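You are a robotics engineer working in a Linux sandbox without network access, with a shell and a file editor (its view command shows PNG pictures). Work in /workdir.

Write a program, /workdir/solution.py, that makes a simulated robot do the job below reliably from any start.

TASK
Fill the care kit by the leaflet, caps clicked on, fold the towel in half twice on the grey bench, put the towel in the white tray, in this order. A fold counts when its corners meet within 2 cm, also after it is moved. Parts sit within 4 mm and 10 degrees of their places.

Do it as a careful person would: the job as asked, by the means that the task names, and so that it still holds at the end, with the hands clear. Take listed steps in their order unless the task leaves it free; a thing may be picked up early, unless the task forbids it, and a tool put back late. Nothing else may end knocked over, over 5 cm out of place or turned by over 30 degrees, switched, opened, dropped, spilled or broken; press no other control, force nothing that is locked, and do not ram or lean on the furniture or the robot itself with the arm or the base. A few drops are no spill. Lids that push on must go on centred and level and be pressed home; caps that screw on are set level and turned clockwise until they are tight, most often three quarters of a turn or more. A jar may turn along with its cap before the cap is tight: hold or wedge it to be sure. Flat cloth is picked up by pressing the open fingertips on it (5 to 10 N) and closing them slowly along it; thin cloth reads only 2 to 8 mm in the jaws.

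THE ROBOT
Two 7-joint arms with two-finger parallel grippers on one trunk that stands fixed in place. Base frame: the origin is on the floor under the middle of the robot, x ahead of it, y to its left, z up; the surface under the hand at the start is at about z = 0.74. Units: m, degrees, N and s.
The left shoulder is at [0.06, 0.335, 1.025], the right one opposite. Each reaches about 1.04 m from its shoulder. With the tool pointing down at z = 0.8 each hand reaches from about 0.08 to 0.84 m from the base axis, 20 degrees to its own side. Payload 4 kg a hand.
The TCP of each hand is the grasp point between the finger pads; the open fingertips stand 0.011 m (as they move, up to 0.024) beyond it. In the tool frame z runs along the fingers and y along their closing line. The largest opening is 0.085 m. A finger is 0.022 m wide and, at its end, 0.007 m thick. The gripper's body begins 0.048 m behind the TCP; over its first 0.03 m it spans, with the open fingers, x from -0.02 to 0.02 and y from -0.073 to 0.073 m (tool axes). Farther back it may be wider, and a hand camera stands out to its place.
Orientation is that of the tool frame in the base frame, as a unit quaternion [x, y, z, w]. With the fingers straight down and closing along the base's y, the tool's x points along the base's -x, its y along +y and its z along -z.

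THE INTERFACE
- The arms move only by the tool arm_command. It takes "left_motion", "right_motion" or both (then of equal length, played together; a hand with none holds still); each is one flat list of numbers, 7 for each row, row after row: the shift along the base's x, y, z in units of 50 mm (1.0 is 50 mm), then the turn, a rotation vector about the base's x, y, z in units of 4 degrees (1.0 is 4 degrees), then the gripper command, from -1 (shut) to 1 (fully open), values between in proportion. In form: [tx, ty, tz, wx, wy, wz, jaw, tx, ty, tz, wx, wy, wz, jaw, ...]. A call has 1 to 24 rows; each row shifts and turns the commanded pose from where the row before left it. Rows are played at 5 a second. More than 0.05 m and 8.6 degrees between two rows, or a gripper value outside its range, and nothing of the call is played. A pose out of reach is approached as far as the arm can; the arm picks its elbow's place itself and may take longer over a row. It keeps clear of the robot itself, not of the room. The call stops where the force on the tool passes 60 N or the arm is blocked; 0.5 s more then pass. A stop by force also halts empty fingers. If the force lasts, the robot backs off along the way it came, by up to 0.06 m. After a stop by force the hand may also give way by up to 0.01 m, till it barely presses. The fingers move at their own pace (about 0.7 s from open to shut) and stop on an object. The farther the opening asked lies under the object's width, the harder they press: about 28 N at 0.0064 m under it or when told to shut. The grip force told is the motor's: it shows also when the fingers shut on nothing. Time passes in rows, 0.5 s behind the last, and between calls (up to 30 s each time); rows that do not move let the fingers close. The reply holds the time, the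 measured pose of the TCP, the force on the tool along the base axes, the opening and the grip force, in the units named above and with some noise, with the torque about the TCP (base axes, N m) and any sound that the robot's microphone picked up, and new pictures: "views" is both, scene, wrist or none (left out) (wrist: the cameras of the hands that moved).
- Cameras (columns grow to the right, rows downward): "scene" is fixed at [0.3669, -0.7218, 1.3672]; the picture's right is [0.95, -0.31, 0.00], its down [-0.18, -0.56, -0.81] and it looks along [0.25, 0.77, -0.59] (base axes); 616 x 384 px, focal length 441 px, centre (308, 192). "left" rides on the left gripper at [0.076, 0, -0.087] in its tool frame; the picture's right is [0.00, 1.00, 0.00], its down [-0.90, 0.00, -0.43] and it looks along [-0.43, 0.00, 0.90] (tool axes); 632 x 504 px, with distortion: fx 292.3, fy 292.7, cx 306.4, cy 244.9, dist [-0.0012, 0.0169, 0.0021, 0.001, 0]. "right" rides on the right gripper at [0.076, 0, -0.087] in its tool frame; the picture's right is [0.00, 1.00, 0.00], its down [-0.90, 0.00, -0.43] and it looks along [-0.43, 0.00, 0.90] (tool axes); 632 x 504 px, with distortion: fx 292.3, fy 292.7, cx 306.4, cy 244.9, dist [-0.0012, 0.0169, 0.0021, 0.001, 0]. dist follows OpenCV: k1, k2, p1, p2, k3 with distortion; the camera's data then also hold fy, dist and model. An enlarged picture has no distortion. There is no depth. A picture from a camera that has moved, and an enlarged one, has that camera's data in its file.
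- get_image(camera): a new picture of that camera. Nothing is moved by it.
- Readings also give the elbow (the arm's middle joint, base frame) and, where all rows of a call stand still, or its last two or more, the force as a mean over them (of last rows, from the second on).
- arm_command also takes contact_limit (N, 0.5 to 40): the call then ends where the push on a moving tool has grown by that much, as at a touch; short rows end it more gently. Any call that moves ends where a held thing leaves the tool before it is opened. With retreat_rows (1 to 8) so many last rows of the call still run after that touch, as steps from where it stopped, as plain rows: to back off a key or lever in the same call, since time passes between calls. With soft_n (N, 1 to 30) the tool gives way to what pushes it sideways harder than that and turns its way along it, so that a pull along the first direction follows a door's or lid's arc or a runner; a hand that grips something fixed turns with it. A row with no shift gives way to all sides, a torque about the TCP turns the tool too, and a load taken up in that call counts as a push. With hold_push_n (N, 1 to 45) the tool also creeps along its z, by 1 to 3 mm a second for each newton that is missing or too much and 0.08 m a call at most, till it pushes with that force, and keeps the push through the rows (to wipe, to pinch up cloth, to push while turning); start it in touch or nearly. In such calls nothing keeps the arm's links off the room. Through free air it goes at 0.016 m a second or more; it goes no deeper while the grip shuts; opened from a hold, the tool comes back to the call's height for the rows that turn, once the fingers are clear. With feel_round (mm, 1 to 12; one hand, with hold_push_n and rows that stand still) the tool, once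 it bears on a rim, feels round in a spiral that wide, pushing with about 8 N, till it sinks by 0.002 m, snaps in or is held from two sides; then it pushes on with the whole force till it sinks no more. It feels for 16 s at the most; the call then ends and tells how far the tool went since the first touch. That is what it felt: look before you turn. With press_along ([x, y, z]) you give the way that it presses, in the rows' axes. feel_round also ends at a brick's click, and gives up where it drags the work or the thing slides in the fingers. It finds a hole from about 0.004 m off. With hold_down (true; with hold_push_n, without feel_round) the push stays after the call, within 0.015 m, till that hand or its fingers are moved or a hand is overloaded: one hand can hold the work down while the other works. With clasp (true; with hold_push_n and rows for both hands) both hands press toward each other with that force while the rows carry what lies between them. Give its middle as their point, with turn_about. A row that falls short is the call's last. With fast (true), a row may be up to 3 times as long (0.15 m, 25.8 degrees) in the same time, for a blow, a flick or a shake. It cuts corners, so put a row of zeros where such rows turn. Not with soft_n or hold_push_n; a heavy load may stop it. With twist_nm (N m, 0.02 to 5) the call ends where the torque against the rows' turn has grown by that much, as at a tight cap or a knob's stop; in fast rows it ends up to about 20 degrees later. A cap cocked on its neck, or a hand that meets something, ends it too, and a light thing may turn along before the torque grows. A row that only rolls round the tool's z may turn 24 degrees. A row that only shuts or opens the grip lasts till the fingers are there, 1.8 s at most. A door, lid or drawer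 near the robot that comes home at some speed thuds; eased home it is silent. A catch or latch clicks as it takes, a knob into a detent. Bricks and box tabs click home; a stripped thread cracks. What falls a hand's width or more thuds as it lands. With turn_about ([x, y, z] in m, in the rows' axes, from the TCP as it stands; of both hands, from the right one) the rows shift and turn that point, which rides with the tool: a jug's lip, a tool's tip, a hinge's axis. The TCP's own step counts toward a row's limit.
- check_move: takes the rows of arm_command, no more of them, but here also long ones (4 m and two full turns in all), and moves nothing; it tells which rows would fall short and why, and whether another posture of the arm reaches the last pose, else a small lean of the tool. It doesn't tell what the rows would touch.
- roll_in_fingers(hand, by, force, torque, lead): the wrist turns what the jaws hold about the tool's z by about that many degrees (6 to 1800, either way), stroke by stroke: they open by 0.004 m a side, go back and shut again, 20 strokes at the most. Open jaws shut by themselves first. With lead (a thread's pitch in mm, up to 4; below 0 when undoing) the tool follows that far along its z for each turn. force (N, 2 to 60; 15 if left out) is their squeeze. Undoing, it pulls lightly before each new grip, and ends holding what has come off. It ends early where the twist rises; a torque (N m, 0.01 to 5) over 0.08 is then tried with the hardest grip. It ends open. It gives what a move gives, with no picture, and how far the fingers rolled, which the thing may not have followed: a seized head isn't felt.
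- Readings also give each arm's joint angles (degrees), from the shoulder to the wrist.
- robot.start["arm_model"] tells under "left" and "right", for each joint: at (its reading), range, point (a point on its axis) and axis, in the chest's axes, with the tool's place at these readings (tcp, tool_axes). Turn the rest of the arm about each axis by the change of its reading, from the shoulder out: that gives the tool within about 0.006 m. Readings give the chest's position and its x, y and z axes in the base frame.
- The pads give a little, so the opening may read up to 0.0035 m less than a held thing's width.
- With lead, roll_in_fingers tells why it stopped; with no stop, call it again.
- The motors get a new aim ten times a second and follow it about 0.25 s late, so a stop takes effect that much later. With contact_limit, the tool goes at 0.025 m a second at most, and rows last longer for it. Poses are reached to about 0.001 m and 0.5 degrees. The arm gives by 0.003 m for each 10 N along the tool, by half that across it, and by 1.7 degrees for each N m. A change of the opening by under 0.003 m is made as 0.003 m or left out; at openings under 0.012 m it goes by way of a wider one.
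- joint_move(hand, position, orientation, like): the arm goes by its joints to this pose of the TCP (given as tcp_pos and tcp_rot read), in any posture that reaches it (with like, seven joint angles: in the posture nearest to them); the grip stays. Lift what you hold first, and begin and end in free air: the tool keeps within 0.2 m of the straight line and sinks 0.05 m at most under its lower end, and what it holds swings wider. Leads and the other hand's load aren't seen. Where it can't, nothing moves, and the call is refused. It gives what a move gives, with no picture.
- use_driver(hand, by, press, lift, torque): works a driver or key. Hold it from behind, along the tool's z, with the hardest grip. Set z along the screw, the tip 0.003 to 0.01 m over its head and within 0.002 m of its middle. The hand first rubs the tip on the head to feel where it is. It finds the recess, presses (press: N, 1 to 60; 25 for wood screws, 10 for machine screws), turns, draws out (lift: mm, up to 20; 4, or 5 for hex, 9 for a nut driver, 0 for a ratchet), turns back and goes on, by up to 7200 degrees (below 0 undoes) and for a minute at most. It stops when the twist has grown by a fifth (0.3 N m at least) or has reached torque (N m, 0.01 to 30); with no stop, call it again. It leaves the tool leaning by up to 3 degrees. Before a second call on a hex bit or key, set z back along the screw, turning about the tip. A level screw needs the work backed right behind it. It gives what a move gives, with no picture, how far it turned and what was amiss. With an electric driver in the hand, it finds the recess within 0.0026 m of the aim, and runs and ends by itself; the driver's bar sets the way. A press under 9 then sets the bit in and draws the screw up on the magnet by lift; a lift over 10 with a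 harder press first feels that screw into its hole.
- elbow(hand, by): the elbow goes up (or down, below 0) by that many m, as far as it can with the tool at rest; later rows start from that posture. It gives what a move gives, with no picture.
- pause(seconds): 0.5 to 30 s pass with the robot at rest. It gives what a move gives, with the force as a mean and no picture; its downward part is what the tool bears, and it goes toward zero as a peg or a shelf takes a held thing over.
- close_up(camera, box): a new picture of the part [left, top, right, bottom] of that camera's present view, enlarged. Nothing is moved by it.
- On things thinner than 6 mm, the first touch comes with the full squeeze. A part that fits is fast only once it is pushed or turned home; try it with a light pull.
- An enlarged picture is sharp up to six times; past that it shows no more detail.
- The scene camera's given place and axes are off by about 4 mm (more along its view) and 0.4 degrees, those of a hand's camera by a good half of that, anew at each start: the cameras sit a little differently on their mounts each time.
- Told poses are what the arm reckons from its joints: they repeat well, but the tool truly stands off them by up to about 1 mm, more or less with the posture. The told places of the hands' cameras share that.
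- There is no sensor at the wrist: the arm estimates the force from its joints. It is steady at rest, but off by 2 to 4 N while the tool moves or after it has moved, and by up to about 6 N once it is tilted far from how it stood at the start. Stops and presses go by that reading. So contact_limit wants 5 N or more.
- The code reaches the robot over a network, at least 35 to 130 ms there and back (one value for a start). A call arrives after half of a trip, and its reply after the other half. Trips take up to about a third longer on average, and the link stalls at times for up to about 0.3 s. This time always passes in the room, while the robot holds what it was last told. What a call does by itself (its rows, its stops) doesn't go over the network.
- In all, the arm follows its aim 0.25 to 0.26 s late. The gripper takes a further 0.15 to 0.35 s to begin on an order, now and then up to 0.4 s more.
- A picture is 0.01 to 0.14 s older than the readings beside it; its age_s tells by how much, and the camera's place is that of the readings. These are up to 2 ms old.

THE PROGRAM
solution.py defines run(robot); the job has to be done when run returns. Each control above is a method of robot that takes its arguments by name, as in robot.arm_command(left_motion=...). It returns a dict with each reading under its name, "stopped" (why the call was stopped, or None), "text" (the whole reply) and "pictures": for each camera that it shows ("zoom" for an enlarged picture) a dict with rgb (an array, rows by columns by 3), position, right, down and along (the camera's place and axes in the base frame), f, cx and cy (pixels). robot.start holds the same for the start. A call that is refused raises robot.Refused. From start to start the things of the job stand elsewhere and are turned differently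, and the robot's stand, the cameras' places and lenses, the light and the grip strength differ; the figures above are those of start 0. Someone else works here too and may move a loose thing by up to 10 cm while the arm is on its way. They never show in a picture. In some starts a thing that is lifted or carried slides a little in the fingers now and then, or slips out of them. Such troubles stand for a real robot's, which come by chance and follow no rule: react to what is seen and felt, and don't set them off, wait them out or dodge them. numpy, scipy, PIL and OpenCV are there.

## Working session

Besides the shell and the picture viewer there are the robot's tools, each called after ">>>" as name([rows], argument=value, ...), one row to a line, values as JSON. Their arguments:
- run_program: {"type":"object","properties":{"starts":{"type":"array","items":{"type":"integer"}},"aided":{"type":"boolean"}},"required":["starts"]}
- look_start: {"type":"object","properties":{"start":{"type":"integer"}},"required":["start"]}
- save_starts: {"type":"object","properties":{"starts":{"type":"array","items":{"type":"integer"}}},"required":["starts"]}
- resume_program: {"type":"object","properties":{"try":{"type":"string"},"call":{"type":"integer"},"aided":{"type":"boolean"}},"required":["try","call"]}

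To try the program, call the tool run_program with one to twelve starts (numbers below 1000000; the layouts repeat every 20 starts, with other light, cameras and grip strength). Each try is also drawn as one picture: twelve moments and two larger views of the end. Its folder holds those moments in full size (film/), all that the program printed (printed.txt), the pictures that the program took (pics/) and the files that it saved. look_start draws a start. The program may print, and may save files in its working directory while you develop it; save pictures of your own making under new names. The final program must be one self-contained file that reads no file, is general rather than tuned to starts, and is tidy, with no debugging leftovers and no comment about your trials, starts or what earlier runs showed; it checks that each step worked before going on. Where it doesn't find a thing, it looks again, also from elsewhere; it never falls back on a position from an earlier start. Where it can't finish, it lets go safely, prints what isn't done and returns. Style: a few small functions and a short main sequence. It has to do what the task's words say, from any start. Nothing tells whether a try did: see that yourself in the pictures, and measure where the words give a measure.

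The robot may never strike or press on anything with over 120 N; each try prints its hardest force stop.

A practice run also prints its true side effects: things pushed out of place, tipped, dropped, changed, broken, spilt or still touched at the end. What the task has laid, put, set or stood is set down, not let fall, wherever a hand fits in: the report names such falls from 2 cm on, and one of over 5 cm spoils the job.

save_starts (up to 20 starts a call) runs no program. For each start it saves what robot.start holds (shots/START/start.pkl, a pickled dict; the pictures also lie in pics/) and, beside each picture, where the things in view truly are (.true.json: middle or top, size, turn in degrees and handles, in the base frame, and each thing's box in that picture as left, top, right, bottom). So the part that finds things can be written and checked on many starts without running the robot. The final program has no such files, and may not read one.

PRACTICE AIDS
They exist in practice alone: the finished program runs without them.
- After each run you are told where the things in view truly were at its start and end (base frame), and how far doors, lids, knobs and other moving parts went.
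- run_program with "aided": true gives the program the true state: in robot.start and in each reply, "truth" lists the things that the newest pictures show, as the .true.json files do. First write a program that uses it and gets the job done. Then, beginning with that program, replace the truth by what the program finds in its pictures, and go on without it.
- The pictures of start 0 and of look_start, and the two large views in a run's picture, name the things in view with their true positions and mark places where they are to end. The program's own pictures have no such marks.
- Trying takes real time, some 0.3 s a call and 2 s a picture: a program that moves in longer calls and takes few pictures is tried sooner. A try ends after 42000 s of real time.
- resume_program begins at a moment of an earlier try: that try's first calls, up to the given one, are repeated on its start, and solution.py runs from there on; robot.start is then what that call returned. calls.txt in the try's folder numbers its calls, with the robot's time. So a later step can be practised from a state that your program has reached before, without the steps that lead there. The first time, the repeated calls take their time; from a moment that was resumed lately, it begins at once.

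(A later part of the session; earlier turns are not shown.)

>>> resume_program(try="063_start303", call=260, aided=true)

```text
start 303: the program crashed; ended at 586 s after 4 calls; force stops 0; side effects: dry towel is still touched; picture: runs/068_start303/film.png
truly, at the start (base frame, m): white tray middle [0.532, -0.418, 0.751], turned -14.0 degrees; lens mist bottle middle [0.591, -0.428, 0.781], turned -14.0 degrees; black dust blower middle [0.48, -0.403, 0.79], turned -14.0 degrees; anti-fog dropper middle [0.46, -0.46, 0.774], turned -14.0 degrees; seal grease pot middle [0.518, -0.474, 0.761], turned -14.0 degrees; purple lens brush middle [0.577, -0.489, 0.773], turned -14.0 degrees; yellow swab tube middle [0.54, -0.416, 0.775], turned -14.0 degrees; blue mist cap middle [0.441, -0.513, 0.756], turned -14.0 degrees; green dropper cap middle [0.571, -0.545, 0.754], turned -14.0 degrees; orange grease lid middle [0.487, -0.524, 0.749], turned -14.0 degrees; purple brush cap middle [0.532, -0.535, 0.757], turned -14.0 degrees; towel middle [0.608, 0.062, 0.767], its own corners [[0.701, 0.018, 0.741], [0.673, 0.116, 0.741], [0.528, 0.081, 0.741], [0.565, -0.004, 0.741]], 29% lying open; grey bench top [0.748, -0.336, 0.74], turned 90.0 degrees; white tray top [0.519, -0.471, 0.744], turned -14.0 degrees; teal t-shirt middle [0.757, -0.856, 0.772], its own corners (two of the hem, then the upper outer ends) [[0.743, -0.771, 0.742], [0.761, -0.848, 0.741], [0.659, -0.904, 0.741], [0.831, -0.799, 0.741]], the middle of its top edge [0.729, -0.946, 0.742], 21% lying open
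truly, at the end (base frame, m): white tray middle [0.532, -0.418, 0.751], turned -14.0 degrees; lens mist bottle middle [0.5, -0.283, 0.783], turned -14.0 degrees; black dust blower middle [0.561, -0.298, 0.792], turned -13.0 degrees; anti-fog dropper middle [0.625, -0.312, 0.776], turned -14.0 degrees; purple lens brush middle [0.549, -0.351, 0.775], turned -14.0 degrees; yellow swab tube middle [0.611, -0.364, 0.777], turned -14.0 degrees; blue mist cap middle [0.5, -0.283, 0.812], turned -14.0 degrees; green dropper cap middle [0.625, -0.312, 0.8], turned -14.0 degrees; orange grease lid middle [0.487, -0.334, 0.78], turned -14.0 degrees; purple brush cap middle [0.549, -0.351, 0.795], turned -14.0 degrees; towel middle [0.588, -0.338, 0.951], its own corners [[0.583, -0.331, 1.05], [0.582, -0.329, 1.037], [0.585, -0.333, 1.05], [0.576, -0.334, 1.049]], 10% lying open; grey bench top [0.748, -0.336, 0.74], turned 90.0 degrees; white tray top [0.519, -0.471, 0.744], turned -14.0 degrees; care kit leaflet middle [0.871, -0.231, 0.873], turned -77.0 degrees
reach False
Traceback (most recent call last):
  File "solution.py", line 43, in run
    exec(open('/workdir/variant.py').read(),globals(),dict(towel=towel,tray=tray,arms=arms,V=V))
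    ~~~~^^^^^^^^^^^^^^^^^^^^^^^^^^^^^^^^^^^^^^^^^^^^^^^^^^^^^^^^^^^^^^^^^^^^^^^^^^^^^^^^^^^^^^^^
  File "<string>", line 2, in <module>
  File "solution.py", line 58, in lay
    towel.carry(way[0], speed=0.03, rest=2); k=1
    ~~~~~~~~~~~^^^^^^^^^^^^^^^^^^^^^^^^^^^^
  File "/workdir/sol.py", line 1368, in carry
    raise Spoilt(why or "the towel is not in the fingers")
sol.Spoilt: the arm fell short
```

```bash
cd /workdir; python3 z2.py 4 380 '068_303:.*:scene'
```

```text
Traceback (most recent call last):
  File "/workdir/z2.py", line 22, in <module>
    cv2.imwrite('viz/a.png',np.vstack([np.hstack(tiles[i:i+cols]) for i in range(0,len(tiles),cols)]))
                            ~~~~~~~~~^^^^^^^^^^^^^^^^^^^^^^^^^^^^^^^^^^^^^^^^^^^^^^^^^^^^^^^^^^^^^^^^
ValueError: need at least one array to concatenate
```

View /workdir/viz/a.png

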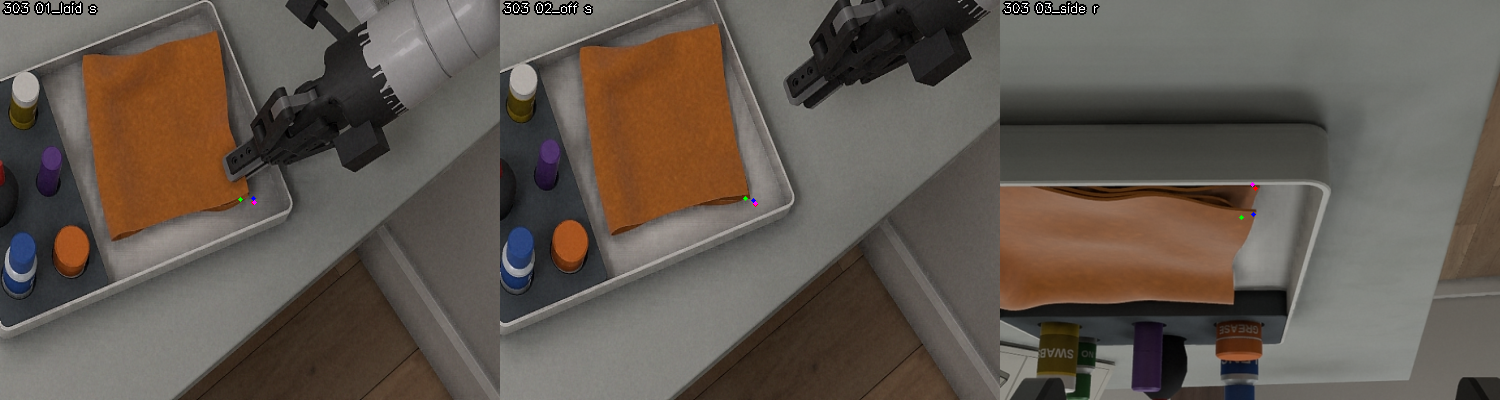

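```bash
cd /workdir; ls; cat variant.py; cat exp_lay.py
```

```text
__pycache__
build.sh
cal011.pkl
cv.py
dev.py
dr.py
drape.py
ed.py
exp_air.py
exp_air2.py
exp_air3.py
exp_face.py
exp_flap.py
exp_fold.py
exp_fold2.py
exp_grip.py
exp_kit1.py
exp_kit2.py
exp_lay.py
exp_pat.py
exp_reach.py
exp_reach2.py
exp_reach3.py
exp_reach4.py
exp_rel.py
exp_rel2.py
exp_towel1.py
exp_towel10.py
exp_towel11.py
exp_towel12.py
exp_towel13.py
exp_towel14.py
exp_towel15.py
exp_towel16.py
exp_towel17.py
exp_towel18.py
exp_towel19.py
exp_towel2.py
exp_towel3.py
exp_towel4.py
exp_towel5.py
exp_towel6.py
exp_towel7.py
exp_towel8.py
exp_towel9.py
f2.py
f3.py
fake.py
final.py
final_063.py
flank_set.pkl
flank_set.py
freeze.sh
j2.py
j3.py
jl.py
js.py
k10.py
k9.py
kd.py
kin.py
lib0.py
lk.py
lv.py
m1.py
m2.py
m3.py
m4.py
make_final.py
mont.py
old_a_base1.py
old_b_kit1.py
old_c_towel1.py
old_c_towel2.py
old_c_towel3.py
old_c_towel4.py
old_c_towel5.py
old_c_towel6.py
old_c_towel7.py
old_src10
old_src11
old_src12
old_src13
old_src14
old_src15
old_src16
old_src17
old_src18
old_src19
old_src8
old_src9
pe.py
pf.py
pics
pv.py
pv2.py
pv3.py
queue.txt
runs
shots
smoke_towel.py
sol.py
sol_062.py
solution.py
src
src_062
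src_063
start0
t1.py
t10.py
t11.py
t11b.py
t11h.py
t12.py
t13.py
t14.py
t15.py
t16.py
t17.py
t18.py
t19.py
t2.py
t20.py
t21.py
t22.py
t23.py
t24.py
t25.py
t26.py
t27.py
t28.py
t29.py
t3.py
t30.py
t31.py
t32.py
t33.py
t34.py
t35.py
t36.py
t37.py
t38.py
t39.py
t4.py
t40.py
t41.py
t42.py
t43.py
t44.py
t45.py
t46.py
t5.py
t6.py
t7.py
t8.py
t9.py
tl.py
tl2.py
trays.json
truth.py
v1.py
v2.py
v3.py
v5.py
variant.py
viz
vz.py
z1.py
z2.py
V.update(land=(84,60),stop=(-56,-53),hand=2,high=0.022)
lay(towel,tray,0)
fit(towel,tray)
import sys; sys.path.insert(0,'/workdir')
import os, sol, dev, json, pickle, glob, copy
from sol import *
dev.install(sol)
TRAYS={303:((0.532,-0.418,-14.),.348,.314),316:((0.533,-0.291,-146.),.348,.314),306:((0.565,-0.218,-14.),.348,.464)}
def corners(self):
    t=dev.truth(self.arms.reply,'towel') or dev.PICS.get('truth')
    return np.array(t['own_corners'])
def note(self,tag,value=None):
    arms=self.arms; c=corners(self); arms.mount['scene']=np.zeros(6)
    d=np.linalg.norm(c[:,None]-c,axis=-1).max()
    print(tag,'z',((c[[3,0,1,2],2]-0.74)*1000).round().tolist(),'rel',(to_frame(np.r_[c[3,:2],self.angle],c[:3])*1000).round().tolist(),'max',round(d*1000))
    if tag not in SHOTS: return
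    zoom={'scene':arms.close_up('scene',SCENE,c.mean(axis=0),0.16)}
    n=len(glob.glob('snap_*.pkl'))
    pickle.dump(dict(tag=tag,t=arms.reply['t'],wide={},zoom=zoom,corners=c,pose={h:p.copy() for h,p in arms.pose.items()}),open(f'snap_{n:02d}_{tag}.pkl','wb'))
SHOTS=('mid','laid')
Towel.note=note
def side_view(towel,tag):
    """the right camera looks at the corners from low down"""
    arms=towel.arms; c=corners(towel); m=c.mean(axis=0)
    yaw=towel.angle+90
    yaw=arms.pose['right'][3]+wrap(yaw-arms.pose['right'][3])
    p=within_reach('right',view_pose(m,0.22,yaw,-50,10))
    arms.go('right',changed(arms.pose['right'],z=BENCH_Z+0.17),changed(p,z=BENCH_Z+0.17),p,rest=1,views='wrist')
    zoom={'right':arms.close_up('right',arms.seen('right'),m,0.08)}
    n=len(glob.glob('snap_*.pkl'))
    pickle.dump(dict(tag=tag,t=arms.reply['t'],wide={},zoom=zoom,corners=corners(towel),pose={}),open(f'snap_{n:02d}_{tag}.pkl','wb'))
    note(towel,tag)
def run(robot):
    global SCENE
    dev.count_pics(robot)
    arms=Arms(robot); arms.pose['right'][6]=0.0
    SCENE=robot.get_image(camera='scene')['pictures']['scene']
    towel=Towel(arms); tray,towel.front,towel.left=TRAYS[int(os.getcwd().split('start')[-1].split('_')[0])]; tray=np.array(tray)
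    V=dict(length=0.158,end=0.1,lay=LAY,high=0.017,tilt=48,turn=3,shift=[0.005,-0.007],skew=0,twist=[0]*9)
    def lw(centre,angle,upright=0.0):
        towel.angle=angle
        land,stop=from_frame(np.r_[centre, angle],np.array([V['land'],V['stop']])/1000); angle+=V['hand']
        return [easy_face_pose("right", stop+along*(land-stop), V['high'] + (0.164-V['high']) * rise, angle + 45 * turned + tw,
                           V['tilt'] + (45-V['tilt']) * turned - upright * (0.3 + 0.7 * turned), 90 * turned) for (along, rise, turned), tw in zip(V['lay'],V['twist'])]
    sol.laying_way=lw
    exec(open('/workdir/variant.py').read(),globals(),dict(towel=towel,tray=tray,arms=arms,V=V))
    print('parts',[(t['name'][:8],t['tilt']) for t in arms.reply['truth'] if t.get('tilt',0)>1 and t['name']!='towel'])
    print('centre',(to_frame(np.r_[from_frame(tray,POCKET),towel.angle],np.array([dev.truth(arms.reply,'towel')['centre'],*corners(towel)]))*1000).round().tolist())
def fit(towel,tray):
    arms, centre = towel.arms, from_frame(tray, POCKET)
    arms.go("right", within_reach("right", changed(arms.pose["right"], z=BENCH_Z + 0.17)))
    view = view_pose(at_height(centre, BENCH_Z), 0.3, arms.pose["right"][3], 0, 20)
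    arms.go("right", within_reach("right", view), rest=1, views="wrist")
    points, area = towel.shape(arms.seen("right"), centre, 0.14)
    q=to_frame(np.r_[centre,towel.angle],points)*1000; r=cv2.minAreaRect(q.astype(np.float32))
    print('extent',q.min(0).round(),q.max(0).round(),'rect',np.round(r[0]),np.round(r[1]),round((r[2]+45)%90-45))

def lay(towel,tray,side,stops=(1,2,3)):
    way=[{'right':p} for p in sol.laying_way(from_frame(tray,POCKET),tray[2]+side)]
    print('reach',towel.arms.reaches(*way))
    towel.carry(way[0], speed=0.03, rest=2); k=1
    for s in stops:
        towel.carry(*way[k:s+1],speed=0.018); towel.note('mid'); k=s+1
    towel.carry(*way[k:], speed=0.018, rest=1)
    towel.note("laid")
    towel.withdraw({"right": -1.0}, *OUT_OF_TRAY)
```

```bash
cd /workdir; wc -l src/*.py; cat src/a_base.py
```

```text
  386 src/a_base.py
  497 src/b_kit.py
  291 src/c_towel.py
  595 src/d_fold.py
   34 src/e_main.py
 1803 total
"""Fill the care kit, fold the towel twice and lay it in the tray."""
import collections
import itertools

import cv2
import numpy as np
from scipy import ndimage
from scipy.optimize import least_squares
from scipy.spatial.transform import Rotation

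HANDS = ("left", "right")
SIDE = {"left": 1.0, "right": -1.0}
SHOULDER = {"left": np.array([0.06, 0.335, 1.025]), "right": np.array([0.06, -0.335, 1.025])}
WRIST_TO_TCP = 0.31
ARM_FOLDED, ARM_REACH = 0.262, 0.715
UPPER_ARM, FOREARM = 0.42, 0.315
OPEN = 0.085
BENCH_Z = 0.74
CAMERA_IN_TOOL = np.array([0.076, 0.0, -0.087])
CAMERA_PITCH = 25.5
UP = np.array([0.0, 0.0, 1.0])
FINGERS_DOWN = Rotation.from_quat([0.0, 1.0, 0.0, 0.0])
FELL_SHORT = "the arm fell short"
STEPS = ("fill the kit", "fold the towel twice", "put the towel in the tray")


class Failed(Exception):
    """A step of the job cannot be finished."""


# ---------------------------------------------------------------- geometry

def unit(v):
    return np.asarray(v, float) / max(np.linalg.norm(v), 1e-9)


def heading(degrees):
    return np.array([np.cos(np.radians(degrees)), np.sin(np.radians(degrees))])


def bearing(v):
    return float(np.degrees(np.arctan2(v[1], v[0])))


def wrap(degrees):
    return (degrees + 180.0) % 360.0 - 180.0


def across(v):
    return np.array([-v[1], v[0]])


def from_frame(frame, xy):
    """Base-frame places of points that are given in a frame (x, y, yaw)."""
    xy = np.asarray(xy, float)
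    return frame[:2] + xy[..., :1] * heading(frame[2]) + xy[..., 1:2] * heading(frame[2] + 90)


def to_frame(frame, xy):
    return (np.asarray(xy)[..., :2] - frame[:2]) @ np.array([heading(frame[2]), heading(frame[2] + 90)]).T


def at_height(xy, z):
    xy = np.asarray(xy, float)[..., :2]
    return np.concatenate([xy, np.broadcast_to(z, xy.shape[:-1])[..., None]], axis=-1)


# ---------------------------------------------------------------- motion
# A pose is [x, y, z, yaw, lean x, lean y, opening]. The yaw is not wrapped, so that it also
# says which way round the wrist turns; at 180 the camera is on the far side of the hand.
# The lean is the horizontal direction, in degrees, that the fingers point to.

def pose(position, yaw, lean=(0.0, 0.0), opening=OPEN):
    return np.array([*position, yaw, *lean, opening], float)


def changed(p, shift=(0.0, 0.0, 0.0), z=None, opening=None):
    p = p.copy()
    p[:3] += shift
    p[2] = p[2] if z is None else z
    p[6] = p[6] if opening is None else opening
    return p


def rotation(p):
    lean = Rotation.from_rotvec([p[5], -p[4], 0.0], degrees=True)
    return lean * Rotation.from_euler("z", p[3], degrees=True) * FINGERS_DOWN


def finger_length(opening):
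    """How far the fingertips stand beyond the TCP; the linkage pushes them out as it shuts."""
    return np.sqrt(0.0575 ** 2 - (opening / 2 - 0.0055) ** 2) - 0.033


def easy_yaw(hand, xy):
    """The yaw at which the last joint is in the middle of its range."""
    return 180.0 + bearing(np.asarray(xy)[:2] - SHOULDER[hand][:2])


def stretch(hand, p, shifts=0.0):
    """Distance from the shoulder to the wrist, also with the pose shifted."""
    return np.linalg.norm(p[:3] + shifts - WRIST_TO_TCP * rotation(p).apply(UP) - SHOULDER[hand], axis=-1)


def at_ease(hand, p):
    """Whether the arm reaches a pose without standing its upper arm on end."""
    return ARM_FOLDED + 0.01 < stretch(hand, p) < ARM_REACH and stretch(hand, p, -UPPER_ARM * UP) > FOREARM + 0.03


def within_reach(hand, p, outward=None):
    """The pose, with the fingers leant away from the shoulder or toward it as far as the arm needs."""
    p = p.copy()
    outward = unit(p[:2] - SHOULDER[hand][:2]) if outward is None else outward
    for _ in range(45):
        p[4:6] += outward * (int(stretch(hand, p) > ARM_REACH) - int(stretch(hand, p) < ARM_FOLDED))
    return p


def rows(start, path):
    """The rows of arm_command that lead from a pose through the poses of a path."""
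    numbers = []
    for last, p in zip([start, *path], path):
        turn = (rotation(p) * rotation(last).inv()).as_rotvec(degrees=True)
        numbers += [*(p[:3] - last[:3]) / 0.05, *turn / 4, np.clip(2 * p[6] / OPEN - 1, -1, 1)]
    return [float(v) for v in numbers]


class Arms:
    """Keeps the commanded pose of both hands and turns poses into rows."""

    def __init__(self, robot):
        self.robot = robot
        self.reply = robot.start
        self.pose = {}
        self.snaps = 0
        self.mount = {hand: np.zeros(6) for hand in HANDS}
        for hand in HANDS:
            yaw = easy_yaw(hand, self.position(hand)) - SIDE[hand] * self.reply[hand + "_joint angles"][6]
            self.pose[hand] = pose(self.position(hand), yaw, opening=min(self.width(hand), OPEN))
            self.sync(hand)

    def position(self, hand):
        return np.array(self.reply[hand + "_tcp_pos"])

    def force(self, hand):
        return np.array(self.reply[hand + "_force"])

    def width(self, hand):
        return self.reply[hand + "_gripper_width"]

    def sync(self, hand):
        """Take the measured pose as the commanded one."""
        old = self.pose[hand]
        turn = Rotation.from_quat(self.reply[hand + "_tcp_rot"])
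        along = turn.apply(UP)
        lean = unit(along[:2]) * np.degrees(np.arccos(min(-along[2], 1.0)))
        rest = rotation(pose(UP, 0.0, lean)).inv() * turn
        yaw = -bearing(rest.apply([1.0, 0.0, 0.0]))
        self.pose[hand] = pose(self.position(hand), old[3] + wrap(yaw - old[3]), lean, old[6])

    def send(self, paths, options):
        """One call with a pose a row for each hand in paths. Returns why it did not get to their end, if so."""
        self.reply = self.robot.arm_command(**{h + "_motion": rows(self.pose[h], path) for h, path in paths.items()}, **options)
        self.pose.update({h: path[-1].copy() for h, path in paths.items()})
        self.snaps += "snap" in self.reply["text"]
        why = self.reply["stopped"] or (FELL_SHORT if any(map(self.astray, paths)) else None)
        for hand in paths if why else ():
            self.sync(hand)
        return why

    def play(self, paths, **options):
        """Play paths of any length; an arm that falls short gets a second try."""
        for first in range(0, len(next(iter(paths.values()))), 24):
            part = {h: path[first:first + 24] for h, path in paths.items()}
            why = self.send(part, options)
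            if why == FELL_SHORT:
                print("   short", {h: ((self.pose[h] - path[-1])[:6] * [1000, 1000, 1000, 1, 1, 1]).round().tolist() for h, path in part.items()})
                again = self.lines([{h: path[-1] for h, path in part.items()}], 0.03, 2)
                why = self.send({h: path[:24] for h, path in again.items()}, options)
            if why:
                return why
        return None

    def astray(self, hand):
        """Whether the hand is off its commanded pose without pressing on something."""
        turn = Rotation.from_quat(self.reply[hand + "_tcp_rot"]) * rotation(self.pose[hand]).inv()
        off = np.linalg.norm(self.position(hand) - self.pose[hand][:3]) > 0.008 or turn.magnitude() > np.radians(6)
        return off and np.linalg.norm(self.force(hand)) < 9

    def lines(self, goals, step, rest):
        """Paths that go straight through the goals, each a dict of poses by hand, then stand for rest rows."""
        paths = {hand: [self.pose[hand]] for hand in goals[0]}
        for goal in goals:
            spans = [np.abs(goal[hand] - path[-1]) for hand, path in paths.items()]
            count = max(max(np.linalg.norm(s[:3]) / step, (s[3] + np.linalg.norm(s[4:6])) / 8.4) for s in spans)
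            for hand, path in paths.items():
                path += list(np.linspace(path[-1], goal[hand], max(int(np.ceil(count - 1e-6)), 1) + 1)[1:])
        return {hand: path[1:] + path[-1:] * rest for hand, path in paths.items()}

    def move(self, *goals, step=0.04, rest=0, **options):
        return self.play(self.lines(goals, step, rest), **options)

    def go(self, hand, *poses, **options):
        return self.move(*[{hand: p} for p in poses], **options)

    def reaches(self, *goals):
        """Whether the hands could go straight through the goals, eight at the most."""
        motions = {}
        for hand in goals[0]:
            nodes = [self.pose[hand]] + [goal[hand] for goal in goals]
            motions[hand + "_motion"] = rows(nodes[0], [p for a, b in zip(nodes, nodes[1:]) for p in np.linspace(a, b, 4)[1:]])
        try:
            self.checked = self.robot.check_move(**motions)["text"]
            return "short" not in self.checked
        except self.robot.Refused:
            return False

    def twisted(self, hand):
        """Whether the arm has wound itself round its shoulder or has turned its wrist over."""
        joints, p = self.reply[hand + "_joint angles"], self.pose[hand]
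        toward = -SIDE[hand] * bearing(p[:3] - WRIST_TO_TCP * rotation(p).apply(UP) - SHOULDER[hand])
        return joints[1] < 0 or abs(joints[0] - toward) > 75 or joints[5] < 0

    def untwist(self, hand, p=None):
        """If the arm is twisted, go by its joints to a pose, or to the present one, in the usual posture."""
        if not self.twisted(hand):
            return
        p = self.pose[hand] if p is None else p
        wrist = p[:3] - WRIST_TO_TCP * rotation(p).apply(UP)
        like = [-SIDE[hand] * bearing(wrist - SHOULDER[hand]) - 15, 25, -25, 100, 10, 60, SIDE[hand] * (easy_yaw(hand, wrist) - p[3])]
        print("untwist", hand, self.reply[hand + "_joint angles"])
        try:
            self.reply = self.robot.joint_move(hand=hand, position=p[:3].tolist(), orientation=rotation(p).as_quat().tolist(),
                                               like=[float(np.clip(j, -170, 170)) for j in like])
        except self.robot.Refused as why:
            print("   now refused", why)
            return
        print("   now", self.reply[hand + "_joint angles"], self.reply["t"])
        self.pose[hand] = changed(p, opening=self.pose[hand][6])
        self.sync(hand)

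    def seen(self, hand):
        """The hand's picture from the end of the last move."""
        picture = self.reply.get("pictures", {}).get(hand) or self.robot.get_image(camera=hand)["pictures"][hand]
        return remounted(picture, self.mount[hand])

    def close_up(self, hand, picture, point, half):
        """An enlarged picture of what lies within half of a point in the hand's present picture."""
        size = np.clip(half * picture["f"] / np.linalg.norm(point - picture["position"]), 40, 200) * np.array([1.25, 1.0])
        middle = np.clip(project(picture, point), size, picture["rgb"].shape[1::-1] - size)
        reply = self.robot.close_up(camera=hand, box=[int(v) for v in (*middle - size, *middle + size)])
        return remounted(reply["pictures"]["zoom"], self.mount[hand])


# ---------------------------------------------------------------- pictures

def project(picture, points):
    """Pixels of points in the base frame."""
    d = np.asarray(points, float) - picture["position"]
    depth = np.maximum(d @ picture["along"], 1e-3)
    x, y = d @ picture["right"] / depth, d @ picture["down"] / depth
    if "dist" in picture:
        k1, k2, p1, p2, k3 = picture["dist"]
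        r2 = np.minimum(x * x + y * y, 4.0)
        gain = 1 + r2 * (k1 + r2 * (k2 + r2 * k3))
        x, y = (x * gain + 2 * p1 * x * y + p2 * (r2 + 2 * x * x),
                y * gain + p1 * (r2 + 2 * y * y) + 2 * p2 * x * y)
    return np.stack([picture["cx"] + picture["f"] * x, picture["cy"] + picture.get("fy", picture["f"]) * y], axis=-1)


def triangulate(pictures, pixels, guess):
    """The point that is seen at a pixel of each picture, and by how much the lines of sight miss it."""
    def misses(point):
        return np.concatenate([(project(p, point) - pixel) / p["f"] * np.linalg.norm(guess - p["position"]) for p, pixel in zip(pictures, pixels)])

    fit = least_squares(misses, guess, method="lm")
    return fit.x, np.abs(fit.fun).max()


def sample(image, pixels, outside=0.0):
    """Values of an image at pixels (rows by columns by 2) that count from the picture's corner."""
    pixels = (pixels - 0.5).astype(np.float32)
    return cv2.remap(image, pixels[..., 0], pixels[..., 1], cv2.INTER_LINEAR,
                     borderMode=cv2.BORDER_CONSTANT, borderValue=[outside] * 4)


class Plan:
    """A square grid on a level plane; the first index runs along x, the second along y."""

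    def __init__(self, centre, half, cell, z):
        self.cell, self.z = cell, z
        self.size = 2 * int(round(half / cell)) + 1
        self.origin = np.asarray(centre, float)[:2] - cell * (self.size // 2)
        self.points = at_height(self.place(np.moveaxis(np.indices((self.size, self.size)), 0, -1)), z)

    def place(self, index):
        return self.origin + self.cell * np.asarray(index)

    def index(self, xy):
        return (np.asarray(xy)[..., :2] - self.origin) / self.cell

    def draw(self, picture, image, outside=0.0):
        return sample(image, project(picture, self.points), outside)


def remounted(picture, mount):
    """The picture with its camera shifted and turned in its own axes."""
    axes = np.array([picture["right"], picture["down"], picture["along"]])
    right, down, along = Rotation.from_rotvec(mount[3:]).as_matrix().T @ axes
    return dict(picture, position=picture["position"] + mount[:3] @ axes, right=right, down=down, along=along)


def in_view(picture, pixels):
    """Which pixels lie in the picture and clear of the fingers."""
    rows, columns = picture["rgb"].shape[:2]
    fingers = (pixels[..., 1] > picture["cy"] + 25) & ("dist" in picture)
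    return (pixels > 2).all(axis=-1) & (pixels < [columns - 2, rows - 2]).all(axis=-1) & ~fingers


def steps_seen(picture, frame, model, reach):
    """Where the steps from dark to light of a model (rows of x, y, z and the way to the light side) are seen:
    model points, pixels and normals in m a pixel. Also how many of the model's points were in view."""
    model = np.array(model)
    points = at_height(from_frame(frame, model), model[:, 2])
    outward = at_height(from_frame(frame * [0, 0, 1], model[:, 3:]), 0.0)
    offsets = np.linspace(-reach, reach, 41)
    lines = project(picture, points[:, None] + offsets[:, None] * outward[:, None])
    rise = np.gradient(sample(cv2.GaussianBlur(picture["rgb"].mean(axis=2), (0, 0), 0.7), lines), offsets, axis=1)
    peak = rise.argmax(axis=1)
    weight = np.maximum(rise - 0.5 * rise.max(axis=1, keepdims=True), 0) * (np.abs(offsets - offsets[peak, None]) < 0.0015)
    found = points + outward * (weight @ offsets / (weight.sum(axis=1) + 1e-9))[:, None]
    pixels = project(picture, found)
    tangent = project(picture, found + 0.001 * np.cross(outward, UP)) - pixels
    scale = np.linalg.norm(found - picture["position"], axis=1) / picture["f"] / (np.linalg.norm(tangent, axis=1) + 1e-9)
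    visible = in_view(picture, lines).all(axis=1)
    seen = visible & (peak > 1) & (peak < 39) & (rise.max(axis=1) > 12 * np.percentile(picture["rgb"][::8, ::8], 80))
    return model[seen, :3], pixels[seen], (tangent[:, ::-1] * [-1, 1] * scale[:, None])[seen], visible.sum()


def fit_edges(model_of, pictures, frame, mount, reach):
    """The frame of a thing with straight edges, the camera's mounting error (refined only from
    several pictures), and the share of the edges in view that agree with them."""
    steps = np.diag([0.001, 0.001, 0.4, 0.001, 0.001, 0.001, 0.003, 0.003, 0.003])[:9 if len(pictures) > 1 else 3]
    state = np.r_[frame, mount]
    for width in (reach, max(reach / 2, 0.003), 0.003, 0.002):
        edges = [steps_seen(remounted(p, state[3:]), state[:3], model_of(state[:3], p["position"]), width) for p in pictures]

        def gaps(trial):
            return 1000 * np.concatenate([
                ((project(remounted(picture, trial[3:]), at_height(from_frame(trial, model), model[:, 2])) - pixels) * normals).sum(axis=1)
                for picture, (model, pixels, normals, _) in zip(pictures, edges)])

        def misfit(change):
            trial, soft = state + change @ steps, 200 * width
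            return np.r_[soft * np.arctan(gaps(trial) / soft), 0.2 * change[:3], 500 * trial[3:6], 400 * trial[6:]]

        state = state + least_squares(misfit, np.zeros(len(steps)), max_nfev=15).x @ steps
    return state[:3], state[3:], np.sum(np.abs(gaps(state)) < 1.5) / (sum(edge[3] for edge in edges) + 15)


def bench_colour(picture):
    """The colour of the commonest plain, nearly grey surface in a picture."""
    rgb = cv2.GaussianBlur(picture["rgb"].astype(np.float32), (0, 0), 2)[::4, ::4].reshape(-1, 3) + 4
    tint = np.log(rgb[:, [0, 2]] / rgb[:, [1]])
    grey = (np.abs(tint).max(axis=1) < 0.28) & (rgb[:, 1] > 0.5 * np.percentile(rgb[:, 1], 90))
    if grey.sum() < 50:
        return np.full(3, 160.0)
    votes, *edges = np.histogram2d(*tint[grey].T, bins=56, range=[[-0.28, 0.28]] * 2)
    peak = np.unravel_index(ndimage.gaussian_filter(votes, 1.0).argmax(), votes.shape)
    mode = np.array([edge[k] + 0.005 for edge, k in zip(edges, peak)])
    return np.median(rgb[grey & (np.abs(tint - mode).max(axis=1) < 0.04)], axis=0)


def balanced(picture, white=None, blur=0.8):
    """The picture's colours relative to the bench's."""
    rgb = cv2.GaussianBlur(picture["rgb"].astype(np.float32), (0, 0), blur) + 4
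    return (rgb / (bench_colour(picture) if white is None else white)).astype(np.float32)


def view_pose(target, distance, yaw, lean=0.0, off_axis=0.0, opening=OPEN):
    """A pose whose camera has the target off_axis degrees above the middle of its picture.
    The fingers lean toward the camera's side by lean degrees."""
    p = pose(UP, yaw, -lean * heading(yaw), opening)
    angle = np.radians(CAMERA_PITCH - off_axis)
    p[:3] = target - rotation(p).apply(CAMERA_IN_TOOL + distance * np.array([-np.sin(angle), 0.0, np.cos(angle)]))
    return p
```

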